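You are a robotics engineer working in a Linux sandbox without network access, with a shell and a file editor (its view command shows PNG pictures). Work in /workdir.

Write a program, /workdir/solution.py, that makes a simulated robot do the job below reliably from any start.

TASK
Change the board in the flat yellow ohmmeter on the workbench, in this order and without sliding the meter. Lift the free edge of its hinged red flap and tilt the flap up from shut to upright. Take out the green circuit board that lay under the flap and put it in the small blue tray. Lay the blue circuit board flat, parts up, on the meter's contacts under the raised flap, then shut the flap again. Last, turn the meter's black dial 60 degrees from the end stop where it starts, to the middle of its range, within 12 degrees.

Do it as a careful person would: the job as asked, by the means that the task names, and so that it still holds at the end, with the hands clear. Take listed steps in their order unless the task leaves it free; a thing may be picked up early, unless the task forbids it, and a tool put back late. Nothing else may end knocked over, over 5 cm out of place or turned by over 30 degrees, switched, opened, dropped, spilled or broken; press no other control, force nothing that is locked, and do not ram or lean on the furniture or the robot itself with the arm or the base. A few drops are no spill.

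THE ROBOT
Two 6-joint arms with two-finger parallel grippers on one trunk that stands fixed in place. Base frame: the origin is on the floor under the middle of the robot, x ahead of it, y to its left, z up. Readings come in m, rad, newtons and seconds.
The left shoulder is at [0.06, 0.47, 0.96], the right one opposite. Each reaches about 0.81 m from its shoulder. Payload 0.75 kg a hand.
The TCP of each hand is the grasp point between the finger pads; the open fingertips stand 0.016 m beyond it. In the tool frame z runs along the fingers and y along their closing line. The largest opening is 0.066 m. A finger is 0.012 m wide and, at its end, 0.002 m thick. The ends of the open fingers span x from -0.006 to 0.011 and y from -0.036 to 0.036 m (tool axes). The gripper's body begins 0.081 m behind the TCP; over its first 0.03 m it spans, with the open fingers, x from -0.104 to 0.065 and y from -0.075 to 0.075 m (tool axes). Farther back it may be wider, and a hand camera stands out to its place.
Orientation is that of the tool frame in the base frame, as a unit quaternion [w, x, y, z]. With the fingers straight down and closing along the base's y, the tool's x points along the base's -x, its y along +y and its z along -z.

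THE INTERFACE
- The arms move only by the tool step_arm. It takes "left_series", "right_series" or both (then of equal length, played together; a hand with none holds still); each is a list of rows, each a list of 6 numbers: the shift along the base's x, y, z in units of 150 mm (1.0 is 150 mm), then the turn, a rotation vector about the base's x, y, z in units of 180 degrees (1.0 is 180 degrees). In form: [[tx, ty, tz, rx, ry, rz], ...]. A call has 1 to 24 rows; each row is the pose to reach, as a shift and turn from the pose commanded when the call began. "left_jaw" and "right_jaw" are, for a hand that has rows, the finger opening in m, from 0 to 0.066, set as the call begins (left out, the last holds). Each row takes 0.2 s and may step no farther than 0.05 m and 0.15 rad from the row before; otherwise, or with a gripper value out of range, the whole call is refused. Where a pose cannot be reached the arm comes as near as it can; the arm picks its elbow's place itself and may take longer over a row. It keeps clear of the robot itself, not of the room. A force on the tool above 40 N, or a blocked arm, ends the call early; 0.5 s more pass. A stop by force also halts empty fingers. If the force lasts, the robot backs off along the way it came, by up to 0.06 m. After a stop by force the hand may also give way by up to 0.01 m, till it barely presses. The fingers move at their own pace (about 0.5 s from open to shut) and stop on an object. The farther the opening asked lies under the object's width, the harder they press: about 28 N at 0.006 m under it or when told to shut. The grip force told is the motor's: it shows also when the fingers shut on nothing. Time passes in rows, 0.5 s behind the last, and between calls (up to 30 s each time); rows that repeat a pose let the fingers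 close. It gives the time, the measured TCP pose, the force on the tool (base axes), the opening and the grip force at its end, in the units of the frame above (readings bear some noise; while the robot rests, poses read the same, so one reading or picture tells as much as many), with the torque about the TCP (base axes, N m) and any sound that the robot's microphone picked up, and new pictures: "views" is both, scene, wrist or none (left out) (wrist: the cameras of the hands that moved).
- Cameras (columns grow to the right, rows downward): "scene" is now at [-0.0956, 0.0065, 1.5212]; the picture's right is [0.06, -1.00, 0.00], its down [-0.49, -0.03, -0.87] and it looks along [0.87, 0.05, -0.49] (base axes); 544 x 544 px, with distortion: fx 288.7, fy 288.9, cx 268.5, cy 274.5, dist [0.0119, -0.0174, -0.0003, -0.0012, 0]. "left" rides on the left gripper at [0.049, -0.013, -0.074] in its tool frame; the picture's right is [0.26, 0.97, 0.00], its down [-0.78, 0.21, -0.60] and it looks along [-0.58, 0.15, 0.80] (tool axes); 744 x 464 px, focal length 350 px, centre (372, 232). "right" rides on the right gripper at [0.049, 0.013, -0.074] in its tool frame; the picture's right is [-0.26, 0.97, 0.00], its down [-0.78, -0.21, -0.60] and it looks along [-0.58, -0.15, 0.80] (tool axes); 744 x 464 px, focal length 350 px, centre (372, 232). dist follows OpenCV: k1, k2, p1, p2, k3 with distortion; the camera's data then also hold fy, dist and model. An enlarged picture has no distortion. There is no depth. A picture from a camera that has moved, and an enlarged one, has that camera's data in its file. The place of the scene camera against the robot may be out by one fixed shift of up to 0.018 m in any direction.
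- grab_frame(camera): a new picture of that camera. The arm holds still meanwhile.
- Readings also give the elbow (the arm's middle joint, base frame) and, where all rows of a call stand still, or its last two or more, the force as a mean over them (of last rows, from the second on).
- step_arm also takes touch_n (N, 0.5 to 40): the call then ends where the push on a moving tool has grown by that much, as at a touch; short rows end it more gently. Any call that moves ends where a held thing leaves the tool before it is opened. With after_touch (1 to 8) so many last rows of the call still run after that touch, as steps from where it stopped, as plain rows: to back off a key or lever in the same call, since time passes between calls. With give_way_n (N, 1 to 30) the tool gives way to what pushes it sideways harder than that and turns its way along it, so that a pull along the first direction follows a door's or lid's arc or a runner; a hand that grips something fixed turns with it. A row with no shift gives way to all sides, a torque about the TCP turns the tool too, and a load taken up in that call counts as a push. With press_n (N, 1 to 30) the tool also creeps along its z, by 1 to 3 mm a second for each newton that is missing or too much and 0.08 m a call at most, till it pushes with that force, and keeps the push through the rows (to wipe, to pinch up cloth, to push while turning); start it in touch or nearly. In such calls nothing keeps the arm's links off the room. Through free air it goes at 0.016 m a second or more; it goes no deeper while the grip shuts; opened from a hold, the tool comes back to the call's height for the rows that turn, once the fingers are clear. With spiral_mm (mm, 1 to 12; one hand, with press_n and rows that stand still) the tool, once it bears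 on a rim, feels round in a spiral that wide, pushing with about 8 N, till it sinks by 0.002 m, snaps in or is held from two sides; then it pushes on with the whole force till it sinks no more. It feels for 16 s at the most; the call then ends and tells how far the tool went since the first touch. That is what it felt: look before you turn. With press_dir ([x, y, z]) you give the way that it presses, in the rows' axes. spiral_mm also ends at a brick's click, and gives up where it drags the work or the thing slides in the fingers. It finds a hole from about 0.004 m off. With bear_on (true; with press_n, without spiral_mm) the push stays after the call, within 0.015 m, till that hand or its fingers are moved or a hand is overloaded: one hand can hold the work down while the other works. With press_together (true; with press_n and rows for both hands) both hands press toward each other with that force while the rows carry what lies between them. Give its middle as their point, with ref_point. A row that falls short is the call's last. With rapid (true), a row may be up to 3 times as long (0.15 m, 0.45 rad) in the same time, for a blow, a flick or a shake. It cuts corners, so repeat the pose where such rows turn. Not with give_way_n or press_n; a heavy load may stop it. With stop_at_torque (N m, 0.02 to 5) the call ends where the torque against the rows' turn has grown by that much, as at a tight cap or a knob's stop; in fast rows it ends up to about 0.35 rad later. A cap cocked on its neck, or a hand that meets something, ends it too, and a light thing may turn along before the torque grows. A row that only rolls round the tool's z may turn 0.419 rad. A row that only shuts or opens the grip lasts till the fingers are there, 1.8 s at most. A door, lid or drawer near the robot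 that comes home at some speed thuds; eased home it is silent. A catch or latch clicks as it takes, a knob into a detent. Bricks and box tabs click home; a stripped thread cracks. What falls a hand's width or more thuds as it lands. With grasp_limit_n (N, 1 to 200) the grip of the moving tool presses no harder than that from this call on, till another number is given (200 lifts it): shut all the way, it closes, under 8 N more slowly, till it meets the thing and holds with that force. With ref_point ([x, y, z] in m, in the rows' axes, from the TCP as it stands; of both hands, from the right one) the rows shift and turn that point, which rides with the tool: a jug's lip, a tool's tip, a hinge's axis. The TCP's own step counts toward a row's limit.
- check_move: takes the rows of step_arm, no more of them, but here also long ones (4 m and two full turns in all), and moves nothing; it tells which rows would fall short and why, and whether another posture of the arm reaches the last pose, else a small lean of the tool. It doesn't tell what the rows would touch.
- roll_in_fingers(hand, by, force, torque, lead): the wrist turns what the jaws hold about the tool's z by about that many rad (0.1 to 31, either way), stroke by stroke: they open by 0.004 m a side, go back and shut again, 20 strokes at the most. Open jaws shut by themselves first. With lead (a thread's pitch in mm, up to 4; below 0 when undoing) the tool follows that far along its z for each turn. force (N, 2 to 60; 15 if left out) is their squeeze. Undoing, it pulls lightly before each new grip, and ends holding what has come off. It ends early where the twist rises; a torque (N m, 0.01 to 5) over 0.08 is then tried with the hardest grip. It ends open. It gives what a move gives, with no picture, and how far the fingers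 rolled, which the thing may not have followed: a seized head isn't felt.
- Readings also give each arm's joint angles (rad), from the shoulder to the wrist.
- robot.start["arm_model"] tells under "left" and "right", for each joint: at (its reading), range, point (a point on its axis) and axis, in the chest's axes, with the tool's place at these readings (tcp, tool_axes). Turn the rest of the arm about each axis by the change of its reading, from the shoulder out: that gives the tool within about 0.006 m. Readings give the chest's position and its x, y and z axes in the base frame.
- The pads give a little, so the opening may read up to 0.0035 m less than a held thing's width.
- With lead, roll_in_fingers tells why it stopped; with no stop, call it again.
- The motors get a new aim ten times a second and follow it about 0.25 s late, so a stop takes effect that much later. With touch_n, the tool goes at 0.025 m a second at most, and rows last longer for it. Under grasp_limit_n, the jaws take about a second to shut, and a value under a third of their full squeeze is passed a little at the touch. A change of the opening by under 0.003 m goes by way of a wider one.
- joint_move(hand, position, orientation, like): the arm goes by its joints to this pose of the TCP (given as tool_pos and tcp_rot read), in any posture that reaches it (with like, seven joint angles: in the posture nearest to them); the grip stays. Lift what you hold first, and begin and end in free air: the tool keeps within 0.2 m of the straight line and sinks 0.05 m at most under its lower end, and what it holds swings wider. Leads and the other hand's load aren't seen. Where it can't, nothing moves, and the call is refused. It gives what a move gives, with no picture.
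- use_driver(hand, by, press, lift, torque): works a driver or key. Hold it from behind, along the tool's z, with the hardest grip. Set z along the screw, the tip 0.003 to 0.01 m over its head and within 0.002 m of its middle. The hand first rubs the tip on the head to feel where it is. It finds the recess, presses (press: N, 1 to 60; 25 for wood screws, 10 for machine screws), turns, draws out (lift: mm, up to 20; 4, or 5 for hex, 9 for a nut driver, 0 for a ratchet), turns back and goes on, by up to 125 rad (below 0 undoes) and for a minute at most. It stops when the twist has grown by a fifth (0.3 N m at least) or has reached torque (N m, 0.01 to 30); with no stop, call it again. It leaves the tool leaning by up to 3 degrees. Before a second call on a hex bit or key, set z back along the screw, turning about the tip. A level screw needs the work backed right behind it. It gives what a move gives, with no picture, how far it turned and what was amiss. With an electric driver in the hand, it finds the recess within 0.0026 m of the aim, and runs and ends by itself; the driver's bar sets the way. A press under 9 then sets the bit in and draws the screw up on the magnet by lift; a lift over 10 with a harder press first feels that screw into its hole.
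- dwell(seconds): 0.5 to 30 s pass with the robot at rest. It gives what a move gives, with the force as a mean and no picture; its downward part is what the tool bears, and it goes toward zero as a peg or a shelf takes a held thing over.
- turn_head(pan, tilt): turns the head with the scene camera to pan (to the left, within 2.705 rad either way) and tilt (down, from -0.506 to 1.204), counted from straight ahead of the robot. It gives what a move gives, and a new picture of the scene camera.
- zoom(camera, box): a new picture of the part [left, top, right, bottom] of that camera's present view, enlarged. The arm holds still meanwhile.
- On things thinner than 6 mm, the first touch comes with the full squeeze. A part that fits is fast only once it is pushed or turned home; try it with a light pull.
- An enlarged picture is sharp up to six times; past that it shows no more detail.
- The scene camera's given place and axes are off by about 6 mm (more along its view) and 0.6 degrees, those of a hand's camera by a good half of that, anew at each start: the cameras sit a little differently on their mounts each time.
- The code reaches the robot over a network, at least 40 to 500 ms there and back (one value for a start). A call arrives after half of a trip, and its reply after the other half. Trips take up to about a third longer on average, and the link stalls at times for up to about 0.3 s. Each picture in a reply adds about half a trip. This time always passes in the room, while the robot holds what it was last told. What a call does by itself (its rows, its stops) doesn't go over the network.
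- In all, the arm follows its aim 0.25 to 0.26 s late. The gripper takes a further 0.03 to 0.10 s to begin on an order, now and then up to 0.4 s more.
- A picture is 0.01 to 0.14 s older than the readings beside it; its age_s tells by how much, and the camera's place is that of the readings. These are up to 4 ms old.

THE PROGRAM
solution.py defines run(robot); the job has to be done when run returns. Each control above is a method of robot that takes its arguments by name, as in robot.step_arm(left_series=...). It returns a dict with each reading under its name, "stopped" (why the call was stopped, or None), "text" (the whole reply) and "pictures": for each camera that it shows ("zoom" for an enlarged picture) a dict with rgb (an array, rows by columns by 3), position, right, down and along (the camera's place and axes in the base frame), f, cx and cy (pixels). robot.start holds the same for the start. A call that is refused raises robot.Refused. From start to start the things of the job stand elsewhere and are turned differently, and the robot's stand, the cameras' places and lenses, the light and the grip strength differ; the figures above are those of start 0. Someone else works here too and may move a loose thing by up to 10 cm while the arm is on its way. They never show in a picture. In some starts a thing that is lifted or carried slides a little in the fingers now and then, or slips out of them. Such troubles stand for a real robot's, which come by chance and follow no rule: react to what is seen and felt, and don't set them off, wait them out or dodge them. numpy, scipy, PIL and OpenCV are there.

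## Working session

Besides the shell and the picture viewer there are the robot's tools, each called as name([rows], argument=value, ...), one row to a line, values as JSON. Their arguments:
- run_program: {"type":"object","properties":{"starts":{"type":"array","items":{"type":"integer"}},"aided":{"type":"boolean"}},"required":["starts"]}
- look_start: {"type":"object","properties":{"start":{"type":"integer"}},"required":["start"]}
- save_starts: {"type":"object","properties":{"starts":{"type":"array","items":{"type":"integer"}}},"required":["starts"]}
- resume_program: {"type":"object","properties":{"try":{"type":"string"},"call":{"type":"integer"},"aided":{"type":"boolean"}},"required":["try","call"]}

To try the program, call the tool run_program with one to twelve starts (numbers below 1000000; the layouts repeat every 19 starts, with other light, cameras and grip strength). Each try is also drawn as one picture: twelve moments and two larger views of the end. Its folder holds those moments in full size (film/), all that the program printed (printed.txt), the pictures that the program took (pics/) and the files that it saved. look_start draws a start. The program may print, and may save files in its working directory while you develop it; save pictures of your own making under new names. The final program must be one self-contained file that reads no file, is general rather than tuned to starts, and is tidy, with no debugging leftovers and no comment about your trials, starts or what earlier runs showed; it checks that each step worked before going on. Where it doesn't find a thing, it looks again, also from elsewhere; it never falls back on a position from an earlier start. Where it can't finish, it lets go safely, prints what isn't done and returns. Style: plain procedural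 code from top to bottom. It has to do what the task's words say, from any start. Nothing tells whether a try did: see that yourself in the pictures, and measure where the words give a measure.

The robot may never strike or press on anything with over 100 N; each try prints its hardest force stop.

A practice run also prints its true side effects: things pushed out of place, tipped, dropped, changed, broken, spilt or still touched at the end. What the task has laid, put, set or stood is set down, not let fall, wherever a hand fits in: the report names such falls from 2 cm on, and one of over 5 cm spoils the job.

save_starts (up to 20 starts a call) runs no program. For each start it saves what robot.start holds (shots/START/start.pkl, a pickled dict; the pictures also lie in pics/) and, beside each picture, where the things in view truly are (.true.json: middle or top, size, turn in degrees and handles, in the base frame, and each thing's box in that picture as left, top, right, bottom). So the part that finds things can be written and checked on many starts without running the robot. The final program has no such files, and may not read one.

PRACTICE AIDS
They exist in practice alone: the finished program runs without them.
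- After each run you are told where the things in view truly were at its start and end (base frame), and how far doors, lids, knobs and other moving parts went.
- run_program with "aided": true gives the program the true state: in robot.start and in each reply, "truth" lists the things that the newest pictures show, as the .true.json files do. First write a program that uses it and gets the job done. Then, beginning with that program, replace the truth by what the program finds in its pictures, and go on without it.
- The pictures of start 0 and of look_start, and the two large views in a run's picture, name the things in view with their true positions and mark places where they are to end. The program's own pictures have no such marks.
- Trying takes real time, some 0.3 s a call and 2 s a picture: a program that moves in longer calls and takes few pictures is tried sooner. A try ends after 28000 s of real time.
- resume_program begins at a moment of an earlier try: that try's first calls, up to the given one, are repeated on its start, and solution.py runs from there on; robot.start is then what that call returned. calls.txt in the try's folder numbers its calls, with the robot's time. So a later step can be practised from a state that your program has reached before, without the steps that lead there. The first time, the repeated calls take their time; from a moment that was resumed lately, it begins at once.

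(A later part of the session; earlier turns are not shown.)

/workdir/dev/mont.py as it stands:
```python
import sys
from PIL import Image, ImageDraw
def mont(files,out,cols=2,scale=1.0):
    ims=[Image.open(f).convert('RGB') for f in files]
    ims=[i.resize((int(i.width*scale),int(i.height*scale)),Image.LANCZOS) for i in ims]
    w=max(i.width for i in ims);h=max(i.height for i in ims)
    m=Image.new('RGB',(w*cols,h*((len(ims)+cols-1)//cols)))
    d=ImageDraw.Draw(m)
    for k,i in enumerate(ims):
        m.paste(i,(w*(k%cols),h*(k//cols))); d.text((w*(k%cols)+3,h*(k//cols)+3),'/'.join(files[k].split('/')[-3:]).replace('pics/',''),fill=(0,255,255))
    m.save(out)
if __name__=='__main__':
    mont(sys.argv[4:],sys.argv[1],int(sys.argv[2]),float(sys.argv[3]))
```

```bash
cd /workdir && sed -n 1,620p solution.py
```

```text
"""Change the board in the ohmmeter: raise the flap, swap the boards, shut the flap, set the dial.

Everything is located by fitting outline models to the camera pictures. One Kalman filter holds the poses
of the things together with the errors of the arms' joint readings and of the cameras' mounts.
Lengths are in metres and angles in radians, except where a name or a table says otherwise.
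"""
import functools
import itertools

import cv2
import numpy as np
from scipy.spatial import ConvexHull
from scipy.spatial.transform import Rotation

inv = np.linalg.inv
norm = np.linalg.norm
rad = np.radians
MM = 0.001
UP = np.array([0.0, 0.0, 1.0])


# ---------------------------------------------------------------- poses

def pose(rotation=np.eye(3), position=(0, 0, 0)):
    T = np.eye(4)
    T[:3, :3] = rotation
    T[:3, 3] = position
    return T


def rot_y(a):
    c, s = np.cos(a), np.sin(a)
    return np.array([[c, 0, s], [0, 1, 0], [-s, 0, c]])


def rot_z(a):
    c, s = np.cos(a), np.sin(a)
    return np.array([[c, -s, 0], [s, c, 0], [0, 0, 1]])


def small_pose(step):
    """The pose given by a rotation vector and a shift, six numbers in all."""
    return pose(cv2.Rodrigues(np.array(step[:3], float))[0], step[3:])


def pose_step(T):
    return np.r_[Rotation.from_matrix(T[:3, :3]).as_rotvec(), T[:3, 3]]


def apply(T, points):
    return np.asarray(points, float) @ T[:3, :3].T + T[:3, 3]


def shifted(T, shift):
    return pose(T[:3, :3], T[:3, 3] + shift)


def backed_off(T, distance):
    return shifted(T, -distance * T[:3, 2])


def bearing(vector):
    return np.arctan2(vector[1], vector[0])


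def wrap(angle, period=2 * np.pi):
    return (angle + period / 2) % period - period / 2


def between(poses, stride, turn):
    """Poses along the straight legs from the first pose to the last, in steps no larger than given."""
    path = []
    for A, B in zip(poses, poses[1:]):
        step = pose_step(inv(A) @ B)
        count = max(1, int(np.ceil(max(norm(step[3:]) / stride, norm(step[:3]) / turn))))
        path += [A @ small_pose(step * i / count) for i in range(1, count + 1)]
    return path


def pointing(azimuth, tilt):
    """Tool axes with the fingers leaning from straight down toward an azimuth and closing level."""
    return rot_z(azimuth) @ rot_y(np.pi - tilt)


# ---------------------------------------------------------------- arms

HANDS = ('left', 'right')
SHOULDER = {'left': np.array([0.06, 0.47, 0.96]), 'right': np.array([0.06, -0.47, 0.96])}
JOINT_SIGN = {'left': np.array([-1, 1, 1, -1, 1, -1]), 'right': np.ones(6)}
UPPER_ARM = np.array([0.05955, 0.0, 0.3])
FOREARM = 0.3
HAND_LENGTH = 0.1997
WRIST_REACH = 0.598
JOINT_LOW = np.array([-2.9, -1.6, 0.3, -2.9, 0.12, -2.9])
JOINT_HIGH = np.array([2.9, 1.18, 2.9, 2.9, 2.1, 2.9])
WIDE_OPEN = 0.066


def tool_pose(hand, q):
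    upper = rot_z(q[0]) @ rot_y(q[1])
    lower = upper @ rot_y(q[2])
    axes = lower @ rot_z(q[3]) @ rot_y(q[4]) @ rot_z(q[5])
    return pose(axes, SHOULDER[hand] + upper @ UPPER_ARM + FOREARM * lower[:, 2] + HAND_LENGTH * axes[:, 2])


def wrist_offset(hand, T):
    return T[:3, 3] - HAND_LENGTH * T[:3, 2] - SHOULDER[hand]


def joints_for(hand, T):
    """Joint angles for a tool pose, elbow up and wrist bent down; the arm is stretched if it is too far."""
    wrist = wrist_offset(hand, T)
    upper = norm(UPPER_ARM)
    crook = np.arctan2(UPPER_ARM[0], UPPER_ARM[2])
    bend = np.arccos(np.clip((wrist @ wrist - upper ** 2 - FOREARM ** 2) / (2 * upper * FOREARM), -1, 0.997))
    waist = bearing(wrist)
    lift = np.arctan2(norm(wrist[:2]), wrist[2]) - np.arctan2(FOREARM * np.sin(bend), upper + FOREARM * np.cos(bend))
    W = (rot_z(waist) @ rot_y(lift + bend)).T @ T[:3, :3]
    return np.array([waist, lift - crook, bend + crook, np.arctan2(W[1, 2], W[0, 2]),
                     np.arccos(np.clip(W[2, 2], -1, 1)), np.arctan2(W[2, 1], -W[2, 0])])


# ---------------------------------------------------------------- shapes (tables in mm)
# The meter's frame lies on the bench under its middle, x toward the hinge, y toward the dial's side.
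# A board's frame lies under its middle, x along its length.

PAD = np.array([0, -50, 34]) * MM
HINGE = np.array([48, -50, 70]) * MM
UPRIGHT = rad(93)
SHUT = rad(2.6)
KNOB = np.array([-22, 45, 48]) * MM
MARK_HEIGHT = 53.1 * MM
BOARD_THICKNESS = 1.6 * MM
CAPACITOR = np.array([25, 12.7, 1.6]) * MM
CHIP = np.array([-25.1, -15.4, 1.6]) * MM
CHIP_TOP = np.array([[x, y, 6.3] for x in (-29.5, -26.5, -23.5, -20.5) for y in (-18.5, -16.5, -14.5, -12.5)]) * MM
HALF_SIZE = {'meter': np.array([70, 95]) * MM, 'tray': np.array([52, 47]) * MM}
TRAY_FLOOR = np.array([0, 0, 3.5]) * MM
FINGER_CORNER = np.array([8.4, 0, 16]) * MM
BOARDS = ('green', 'blue')
THINGS = ('meter', 'tray') + BOARDS
NOUN = {'meter': 'meter', 'tray': 'tray', 'green': 'green board', 'blue': 'blue board'}


def box(x0, x1, y0, y1, z0, z1, rounding=0.0):
    signs = np.array(list(itertools.product((-1, 1), repeat=3)))
    low, high = np.array([x0, y0, z0]), np.array([x1, y1, z1])
    corners = (low + high) / 2 + signs * ((high - low) / 2 - rounding)
    bulges = np.array(list(itertools.product((0, 1), repeat=3))[1:], float)
    bulges /= norm(bulges, axis=1)[:, None]
    return np.unique((corners[:, None] + rounding * signs[:, None] * bulges).reshape(-1, 3), axis=0) * MM


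def disc(x, y, *rings):
    """Points of a round, upright body, from its (radius, height) rings."""
    a = np.linspace(0, 2 * np.pi, 20, endpoint=False)
    return np.vstack([np.c_[x + r * np.cos(a), y + r * np.sin(a), np.full(len(a), z)] for r, z in rings]) * MM


def part(name, points, colour=None):
    """A convex piece of a thing. One without a colour only hides others."""
    hull = ConvexHull(points)
    return {'name': name, 'points': points, 'colour': colour, 'faces': points[hull.simplices],
            'planes': np.unique(hull.equations.round(7), axis=0)}


def moved_part(piece, T):
    normals = piece['planes'][:, :3] @ T[:3, :3].T
    planes = np.c_[normals, piece['planes'][:, 3] - normals @ T[:3, 3]]
    return {**piece, 'points': apply(T, piece['points']), 'planes': planes}


def board_shape(colour):
    x, y, z = CAPACITOR / MM
    return [part('plate', box(-35, 35, -25, 25, 0, z), colour),
            part('capacitor', disc(x, y, (3.6, z), (3.6, 12), (2.6, 13)), 'blue'),
            part('chip', box(-31.7, -18.5, -20.8, -9.9, z, 6.3), 'black')]


FLAP_SHAPE = [part('flap', box(-93, 2, -14, 14, -3, 3, 2), 'red'),
              part('tab', box(-103, -93, -10, 10, -2.6, 18, 2), 'red'),
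              part('foot', box(-56, -40, -9, 9, -10, -3))]
SHAPES = {
    'meter': [part('body', box(-70, 70, -95, 95, 4.4, 32, 8.2), 'yellow'),
              part('pad', box(-30, 30, -80, -20, 32, 34), 'black'),
              part('post', box(39.2, 57.5, -63.5, -36.5, 30, 65, 2.5), 'black'),
              part('display', box(26, 57.6, 7, 83, 31.5, 32.1), 'black'),
              part('knob', disc(-22, 45, (13.2, 44.7), (14, 47), (14, 49), (12.7, 51.6)), 'black'),
              part('stem', disc(-22, 45, (6.3, 32), (6.3, 44.7)), 'black')],
    'tray': [part('tray', np.vstack([disc(x, y, (11.8, 0), (14, 24.3), (13, 25.2))
                                     for x in (-41.5, 41.5) for y in (-36, 36)]), 'dark')],
    'green': board_shape('green'),
    'blue': board_shape('blue'),
}
TRAY_WALLS = [part('wall', box(*sides, 0, 25))
              for sides in ((-55, -51, -50, 50), (51, 55, -50, 50), (-55, 55, -50, -46), (-55, 55, 46, 50))]
SCREEN = part('screen', box(28.5, 55, 9.5, 80.5, 32, 37))


def flap_pose(angle):
    return pose(rot_y(angle), HINGE)


@functools.lru_cache(maxsize=None)
def hand_shape(width_mm):
    """The pieces of a hand in its tool frame."""
    sections = [(16, -1.6, 8.4, 0, 1.65), (-30, -17.7, 17.8, 4.4, 21.4),
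                (-60, -30, 30, 4.4, 36), (-81, -30, 30, 4.4, 36)]
    pieces = []
    for side in (-1, 1):
        rings = [np.array([[x, side * (width_mm / 2 + y), z] for x in (x0, x1) for y in (y0, y1)]) * MM
                 for z, x0, x1, y0, y1 in sections]
        pieces += [part('tip', np.vstack(rings[:2]), 'black'), part('finger', np.vstack(rings[1:]))]
    return pieces + [part('rail', box(-32, 32, -75, 75, -111, -81)), part('lens', box(30, 65, -32, 32, -111, -70)),
                     part('block', box(-106, -30, -23, 23, -135, -94)),
                     part('wrist', box(-35, 35, -35, 35, -230, -111))]


def surface_points(piece, spacing):
    points = []
    for a, b, c in piece['faces']:
        count = int(max(norm(b - a), norm(c - a), norm(c - b)) / spacing) + 1
        i, j = np.nonzero(np.add.outer(range(count + 1), range(count + 1)) <= count)
        points.append(a + (np.outer(i, b - a) + np.outer(j, c - a)) / count)
    points = np.vstack(points)
    return np.vstack([piece['points'], points[np.unique(np.round(points / spacing), axis=0, return_index=True)[1]]])


@functools.lru_cache(maxsize=None)
def hand_points(width_mm):
    return np.vstack([surface_points(piece, 0.004 if piece['name'] == 'tip' else 0.012)
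                      for piece in hand_shape(width_mm)])


FOREARM_SHAPE = part('forearm', box(-35, 35, -35, 35, -300, 30))
BOARD_POINTS = surface_points(SHAPES['green'][0], 0.005)


# ---------------------------------------------------------------- what is known about the world
# Each frame hangs from a parent and has six uncertain numbers: a small turn and shift, or, for a hand,
# the errors of its six joint readings.

FRAMES = HANDS + ('left base', 'right base', 'left camera', 'right camera', 'scene camera', 'head', 'bench') + THINGS
BENCH_HEIGHT_GUESS = 0.8
LYING = (0.004, 0.004, 0.12, 0.008, 0.008, 0.0005)
PROPPED = (0.03, 0.03, 0.12, 0.008, 0.008, 0.0015)
LEANING = (0.15, 0.15, 0.15, 0.012, 0.012, 0.008)
ANYWHERE = np.array([0, 0, 0, 0.08, 0.08, 0])
NUDGED = np.array([0, 0, 0.03, 0.003, 0.003, 0])
JOINT_DRIFT = np.array([0.003, 0.003, 0.003, 0.012, 0.006, 0.012])

world = {}


def block(name):
    return slice(6 * FRAMES.index(name), 6 * FRAMES.index(name) + 6)


def joint_readings(hand):
    return np.delete(world['reply'][hand + '_joint angles'], 2) * JOINT_SIGN[hand]


def locate(name, tweak=None):
    """The pose of a frame in the base frame, optionally with one frame's numbers changed a little."""
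    if name is None:
        return np.eye(4)
    step = tweak[1] if tweak and tweak[0] == name else None
    if name in HANDS:
        q = joint_readings(name) + world['joint error'][name]
        return locate(name + ' base', tweak) @ tool_pose(name, q if step is None else q + step)
    T = locate(world['parent'][name], tweak) @ world['pose'][name]
    return T if step is None else T @ small_pose(step)


def lineage(name):
    if name is None:
        return []
    return [name] + lineage(name + ' base' if name in HANDS else world['parent'][name])


def attach(name, parent, T, spread):
    """Start afresh on a frame: it hangs from this parent, at the pose T in the base frame."""
    world['parent'][name] = parent
    world['pose'][name] = inv(locate(parent)) @ T
    world['covariance'][block(name)] = 0
    world['covariance'][:, block(name)] = 0
    loosen(name, spread)


def loosen(name, spread):
    world['covariance'][block(name), block(name)] += np.diag(np.square(spread))


def known(name):
    return name in world['pose']


def relative(observer, name):
    """The pose of one frame seen from another, and how it changes with the uncertain numbers."""
    T = inv(locate(observer)) @ locate(name)
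    jacobian = np.zeros((6, 6 * len(FRAMES)))
    for frame in set(lineage(observer)) ^ set(lineage(name)):
        for i, step in enumerate(np.eye(6) * 1e-5):
            change = inv(T) @ inv(locate(observer, (frame, step))) @ locate(name, (frame, step))
            jacobian[:, block(frame).start + i] = pose_step(change) / 1e-5
    return T, jacobian


def doubt(hand, name):
    """The likely error of a hand's place against a thing."""
    jacobian = relative(name, hand)[1][3:]
    return np.sqrt(np.trace(jacobian @ world['covariance'] @ jacobian.T))


def correct(jacobian, prior, step, information):
    """Take in a measured change of a relative pose."""
    gain = world['covariance'] @ jacobian.T @ inv(prior)
    world['covariance'] -= gain @ (prior - inv(inv(prior) + information)) @ gain.T
    change = gain @ step
    for name in FRAMES:
        if name in HANDS:
            world['joint error'][name] = world['joint error'][name] + change[block(name)]
        elif known(name):
            world['pose'][name] = world['pose'][name] @ small_pose(change[block(name)])


def note(reply):
    """Keep the newest readings. An arm's errors are less sure the farther it has moved."""
    before = {hand: joint_readings(hand) for hand in HANDS}
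    world['reply'] = reply
    for hand in HANDS:
        moved = np.abs(joint_readings(hand) - before[hand])
        loosen(hand, JOINT_DRIFT * np.sqrt(0.5 * moved + 0.5 * moved.max()))
        loosen(hand + ' base', np.array([0, 0, 0, 1, 1, 1]) * MM * np.sqrt(moved.max()))
    return reply


def camera_pose(picture):
    u, _, v = np.linalg.svd(np.c_[picture['right'], picture['down'], picture['along']])
    return pose(u @ v, picture['position'])


def begin(robot):
    start = robot.start
    world.clear()
    world.update({'robot': robot, 'reply': start, 'parent': {}, 'pose': {}, 'flap': 0.0, 'flap shut': True,
                  'covariance': np.zeros((6 * len(FRAMES),) * 2), 'joint error': {}, 'command': {},
                  'easy reach': dict.fromkeys(HANDS, 0.585), 'lost': set(), 'sought': set()})
    for hand in HANDS:
        world['joint error'][hand] = np.zeros(6)
        world['command'][hand] = joint_readings(hand)
        attach(hand + ' base', None, np.eye(4), (0, 0, 0, 0.002, 0.002, 0.002))
        loosen(hand, (0.02, 0.02, 0.02, 0.045, 0.03, 0.045))
        attach(hand + ' camera', hand, camera_pose(start['pictures'][hand]), (0.005,) * 3 + (0.003,) * 3)
    attach('head', None, camera_pose(start['pictures']['scene']), np.zeros(6))
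    attach('scene camera', 'head', locate('head'), (0.01,) * 3 + (0.012,) * 3)
    attach('bench', None, pose(position=BENCH_HEIGHT_GUESS * UP), (0.002, 0.002, 0, 0, 0, 0.02))


def opening_mm(hand):
    return max(0, round(world['reply'][hand + '_opening'] / MM))


def pieces_of(name):
    """The pieces of a thing or a hand as it now stands, in its own frame. Only a shut flap serves as a landmark."""
    if name in HANDS:
        return hand_shape(opening_mm(name))
    if name != 'meter':
        return SHAPES[name]
    flap = [moved_part(piece, flap_pose(world['flap'])) for piece in FLAP_SHAPE]
    return SHAPES['meter'] + [piece if world['flap shut'] else {**piece, 'colour': None} for piece in flap]


# ---------------------------------------------------------------- fitting outlines to pictures

EDGE_WEIGHT = {'red': 1.0, 'green': 1.0, 'blue': 1.0, 'dark': 1.0, 'black': 0.6, 'yellow': 0.3, 'shade': 0.3}
KEY_COLOUR = {'meter': 'red', 'tray': 'blue', 'green': 'green', 'blue': 'blue'}
GOOD_FIT = 0.6
FAIR_FIT = 0.5
LEAST_OUTLINE = 32


def soft_step(x):
    return 1 / (1 + np.exp(-np.clip(x, -30, 30)))


def project(picture, points):
    """Pixels of points given in the camera's frame."""
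    depth = np.maximum(points[..., 2], 1e-3)
    x, y = points[..., 0] / depth, points[..., 1] / depth
    if picture.get('dist') is not None:
        k1, k2, p1, p2, k3 = picture['dist']
        r = np.minimum(x * x + y * y, 2.5)
        s = 1 + r * (k1 + r * (k2 + r * k3))
        x, y = x * s + 2 * p1 * x * y + p2 * (r + 2 * x * x), y * s + p1 * (r + 2 * y * y) + 2 * p2 * x * y
    return np.stack([picture['cx'] - 0.5 + picture['f'] * x,
                     picture['cy'] - 0.5 + picture.get('fy', picture['f']) * y], -1)


def sample(image, pixels):
    grid = pixels.reshape(len(pixels), -1, 2).astype(np.float32)
    values = cv2.remap(image, grid[..., 0], grid[..., 1], cv2.INTER_LINEAR, borderMode=cv2.BORDER_REPLICATE)
    return values.reshape(pixels.shape[:-1] + image.shape[2:])


def prepare(picture, camera):
    """A picture with its colour maps and with a mask of what the camera's own fingers leave free."""
    smooth = cv2.GaussianBlur(picture['rgb'].astype(np.float32), (0, 0), 0.7)
    r, g, b = np.log(smooth + 8).transpose(2, 0, 1)
    light = np.maximum.reduce(cv2.split(smooth))
    light /= np.percentile(light[::4, ::4], 85)
    maps = {'red': soft_step((r - g - 0.6 * (g - b) - 0.4) / 0.07) * soft_step((light - 0.2) / 0.04),
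            'green': soft_step((g - r + 0.15) / 0.08) * soft_step((g - b - 0.25) / 0.1),
            'blue': soft_step((b - r + 0.55) / 0.15) * soft_step((b - g + 0.25) / 0.08),
            'black': np.clip(-np.log(light + 0.02), 0, 1.6),
            'yellow': soft_step((g - b - 1.2) / 0.1) * soft_step((0.8 - r + g) / 0.1)}
    maps['dark'] = maps['shade'] = np.maximum(maps['blue'], 0.75 * soft_step((0.36 - light) / 0.07))
    inside = np.zeros(light.shape, np.float32)
    inside[3:-3, 3:-3] = 1
    view = {**picture, 'camera': camera + ' camera', 'smooth': smooth, 'maps': maps, 'inside': inside}
    fingers = np.zeros(light.shape, np.uint8)
    if camera in HANDS:
        T = inv(locate(view['camera'])) @ locate(camera)
        for piece in pieces_of(camera)[:4]:
            pixels = np.clip(project(view, apply(T, piece['points'])), -5000, 5000)
            cv2.fillConvexPoly(fingers, cv2.convexHull(pixels.astype(np.int32)), 1)
    view['free'] = inside * (1 - cv2.dilate(fingers, np.ones((11, 11))))
    return view


def ray_entry(piece, eye, points):
    """Where the rays from the eye through the points enter a piece: 0 at the eye, 1 at the point, inf if never."""
    normals = piece['planes'][:, :3]
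    rate = (points - eye) @ normals.T
    t = -(normals @ eye + piece['planes'][:, 3]) / np.where(np.abs(rate) < 1e-12, 1e-12, rate)
    enter, leave = np.where(rate < 0, t, 0).max(1), np.where(rate >= 0, t, np.inf).min(1)
    return np.where(enter < leave, enter, np.inf)


def bystanders(name, view):
    """The pieces of the other things and of the arms, in the frame of the named thing."""
    others = [other for other in THINGS + HANDS if other != name and (other in HANDS or known(other))
              and other + ' camera' != view['camera']]
    back = inv(locate(name))
    pieces = [moved_part(piece, back @ locate(other)) for other in others
              for piece in (TRAY_WALLS if other == 'tray' else pieces_of(other) + [SCREEN] * (other == 'meter'))]
    for hand in HANDS if view['camera'] == 'scene camera' else ():
        straight_wrist = tool_pose(hand, np.r_[joint_readings(hand)[:3], 0, 0, 0])
        pieces.append(moved_part(FOREARM_SHAPE, back @ backed_off(straight_wrist, HAND_LENGTH)))
    return pieces


def rim(view, piece, T, spacing):
    """Points spaced round the outline of one piece, in its own frame, and their outward directions in the picture."""
    seen = apply(T, piece['points'])
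    pixels = project(view, seen)
    a = cv2.convexHull(pixels.astype(np.float32), returnPoints=False)[:, 0]
    b = np.roll(a, -1)
    sides = pixels[b] - pixels[a]
    lengths = norm(sides, axis=1) + 1e-9
    ends = np.r_[0, np.cumsum(lengths)]
    along = np.arange(spacing / 2, ends[-1], max(spacing, ends[-1] / 200))
    k = np.searchsorted(ends, along) - 1
    t = (along - ends[k]) / lengths[k]
    t = t * seen[a[k], 2] / (t * seen[a[k], 2] + (1 - t) * seen[b[k], 2])
    points = piece['points'][a[k]] * (1 - t[:, None]) + piece['points'][b[k]] * t[:, None]
    return points, np.c_[sides[k, 1], -sides[k, 0]] / lengths[k, None]


def outline(view, pieces, others, T, spacing):
    """The points of the pieces' outlines that should show as edges, with their outward directions and colours."""
    eye = inv(T)[:3, 3]
    size = np.array(view['free'].shape[::-1])
    spans = [(other, project(view, apply(T, other['points']))) for other in pieces + others]
    found = [(np.zeros((0, 3)), np.zeros((0, 2)), np.zeros(0, str))]
    for piece in pieces:
        if piece['colour'] is None or apply(T, piece['points'])[:, 2].min() < 0.008:
            continue
        points, normals = rim(view, piece, T, spacing)
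        pixels = project(view, apply(T, points))
        depth = apply(T, points)[:, 2]
        margin = np.c_[normals, np.zeros(len(points))] * (2 * depth[:, None] / view['f']) @ T[:3, :3]
        keep = ((pixels > -60) & (pixels < size + 60)).all(1)
        for other, span in spans:
            near = keep & ((pixels > span.min(0) - 3) & (pixels < span.max(0) + 3)).all(1)
            if other is piece or not near.any():
                continue
            clear = ray_entry(other, eye, (points - margin)[near]) > 1 - 0.0008 / depth[near]
            beside = ray_entry(other, eye, (points + margin)[near])
            if other['colour'] == piece['colour'] or other['name'] == 'finger':
                clear &= np.isinf(beside)
            elif other['name'] != 'body':
                clear &= beside > 1 - 0.004 / depth[near]
            if piece['name'] == 'plate' and other['colour'] == 'black':
                clear &= np.isinf(beside) | (points[near, 2] > 0.0008)
            keep[near] = clear
        colours = np.where((piece['name'] == 'tray') & (points[:, 2] < 0.012), 'shade', piece['colour'])
        found.append((points[keep], normals[keep], colours[keep]))
    return [np.concatenate(column) for column in zip(*found)]


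def pixel_rates(view, T, points):
    """How the pixels of points change with a small turn and shift of their frame: an n x 2 x 6 array."""
    pixels = project(view, apply(T, points))
    rates = np.stack([project(view, apply(T, points + 1e-5 * axis)) - pixels for axis in np.eye(3)], -1) / 1e-5
    return np.concatenate([np.cross(points[:, None], rates), rates], -1)


def edge_score(view, free, pixels, normals, colours, shifts, width):
    """For each shift in the picture, how well the colours end within a width of an outline."""
    score = np.zeros(len(shifts))
    for colour in set(colours):
        at = pixels[colours == colour][:, None] + shifts
        out = width * normals[colours == colour][:, None]
        drop = sample(view['maps'][colour], at - out) - sample(view['maps'][colour], at + out)
        score += EDGE_WEIGHT[colour] * (np.maximum(drop, 0) * sample(free, at)).sum(0)
    return score


def rough_fit(view, free, pieces, others, T, prior, farthest=140):
    """The best of the poses that the prior allows, to a few pixels: its score and its step from T."""
    points, normals, colours = outline(view, pieces, others, T, 6)
    if len(points) < 8:
        return 0.0, np.zeros(6)
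    points, normals, colours = [column[::len(points) // 150 + 1] for column in (points, normals, colours)]
    rates = pixel_rates(view, T, points)
    slide = rates.mean(0)
    slide_spread = slide @ prior @ slide.T
    to_step = prior @ slide.T @ inv(slide_spread)
    root = (np.eye(6) - to_step @ slide) @ np.linalg.cholesky(prior)
    _, sizes, modes = np.linalg.svd((rates @ root).reshape(-1, 6) / np.sqrt(len(points)), full_matrices=False)
    levels = [np.linspace(-2.4, 2.4, min(2 * int(size / 1.5) + 3, most))[1:-1] if size > 1.5 else [0]
              for size, most in zip(sizes, (9, 7, 5))]
    reach = np.clip(3 * np.sqrt(np.diag(slide_spread)), 6, farthest)
    pitch = max(3, reach.max() / 20)
    shifts = pitch * np.array(list(itertools.product(*[range(-n, n + 1) for n in (reach / pitch).astype(int)])))
    likely = np.exp(-0.02 * ((shifts @ inv(slide_spread + 9 * np.eye(2))) * shifts).sum(1))
    best = (0.0, np.zeros(6))
    for mix in itertools.product(*levels):
        step = root @ modes[:3].T @ mix
        pixels = project(view, apply(T @ small_pose(step), points))
        score = edge_score(view, free, pixels, normals, colours, shifts, 0.8 * pitch) * likely
        if score.max() > best[0]:
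            best = (score.max(), step + to_step @ shifts[score.argmax()])
    return best


def nearest_edges(view, free, pixels, normals, colours, reach):
    """How far out from each outline point its colour ends, and whether it does so within reach."""
    offsets = np.arange(-reach - 2, reach + 2.1, 0.5)
    lines = pixels[:, None] + normals[:, None] * offsets[:, None]
    share = np.zeros(lines.shape[:2])
    for colour in set(colours):
        share[colours == colour] = sample(view['maps'][colour], lines[colours == colour])
    shade = sample(view['smooth'], lines)
    drop = share[:, :-8] - share[:, 8:]
    contrast = norm(shade[:, 3:-5] - shade[:, 5:-3], axis=2)
    offsets = offsets[4:-4]
    nearness = np.exp(-0.5 * (offsets / reach) ** 2)
    merit = np.maximum(drop, 0) * np.sqrt(contrast) * nearness * sample(free, lines[:, 4:-4])
    best = merit.argmax(1)
    found = (drop[np.arange(len(best)), best] > 0.25) & (best > 0) & (best < len(offsets) - 1)
    weight = np.where(np.abs(offsets - offsets[best][:, None]) <= 1.6, contrast, 0)
    weight = np.maximum(weight - 0.5 * weight.max(1, keepdims=True), 0) + 1e-9
    return (weight * offsets).sum(1) / weight.sum(1), found


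def fine_fit(view, free, pieces, others, T, prior, step):
    """Pull the outline onto the edges: the share of it that fits, the step from T, and that step's information."""
    for reach in (10, 7, 5, 4, 3, 3):
        points, normals, colours = outline(view, pieces, others, T @ small_pose(step), 4)
        pixels = project(view, apply(T @ small_pose(step), points))
        shown = sample(free, pixels) > 0.5 if len(points) else np.zeros(0, bool)
        points, normals, colours, pixels = points[shown], normals[shown], colours[shown], pixels[shown]
        trust = np.array([EDGE_WEIGHT[colour] for colour in colours])
        if trust.sum() < LEAST_OUTLINE:
            return 0.0, step, None
        offset, found = nearest_edges(view, free, pixels, normals, colours, reach)
        edges = pixels + normals * offset[:, None]
        for _ in range(3):
            now = T @ small_pose(step)
            miss = ((edges - project(view, apply(now, points))) * normals).sum(1)
            rates = (pixel_rates(view, now, points) * normals[..., None]).sum(1)
            weight = found / (1 + (miss / (0.35 * reach)) ** 2) ** 2 / (0.25 * reach) ** 2 * min(1, 40 / len(points))
            information = rates.T @ (rates * weight[:, None])
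            step = step + np.linalg.solve(information + inv(prior), rates.T @ (weight * miss) - inv(prior) @ step)
    return (trust * found * (np.abs(miss) < 1.3)).sum() / (trust.sum() + 5), step, information


def full_fit(view, free, pieces, others, T, prior):
    """Fit roughly, then finely. Round a poor fit the search goes on for as long as that improves it."""
    scene = (view, free, pieces, others)
    best = fine_fit(*scene, T, prior, rough_fit(*scene, T, prior)[1])
    for _ in range(4):
        if not 0 < best[0] < 0.75:
            break
        onward = rough_fit(*scene, T @ small_pose(best[1]), prior / 2, 20)[1]
        again = fine_fit(*scene, T, prior, pose_step(small_pose(best[1]) @ small_pose(onward)))
        if again[0] < best[0] + 0.02:
            break
        best = again
    return best


def expectation(name, view):
    """A thing's expected pose in a camera's frame, with its Jacobian and covariance."""
    T, jacobian = relative(view['camera'], name)
    slack = np.diag(np.square([0.003] * 3 + [0.0003] * 3))
    return T, jacobian, jacobian @ world['covariance'] @ jacobian.T + slack


def chip_contrast(view, T):
    """How much less coloured a board is where its black chip should be than in the opposite corner."""
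    def tint(points):
        r, g, b = np.log(sample(view['smooth'], project(view, apply(T, points))) + 8).T
        return np.percentile(np.maximum(g, b) - r, 75)

    return tint(CHIP_TOP * (-1, -1, 1)) - tint(CHIP_TOP)
```

```bash
cd /workdir && P=runs/050_start403/pics; python3 dev/mont.py /tmp/m403.png 4 0.5 $P/054_left.png $P/056_left.png $P/062_left.png $P/066_left.png $P/067_left.png $P/070_left.png $P/071_left.png $P/072_zoom.png $P/073_zoom.png $P/075_zoom.png $P/077_zoom.png $P/081_zoom.png $P/087_left.png $P/089_left.png $P/091_left.png $P/092_zoom.png $P/098_left.png $P/099_zoom.png $P/104_zoom.png $P/110_left.png
```

```text
(no output)
```

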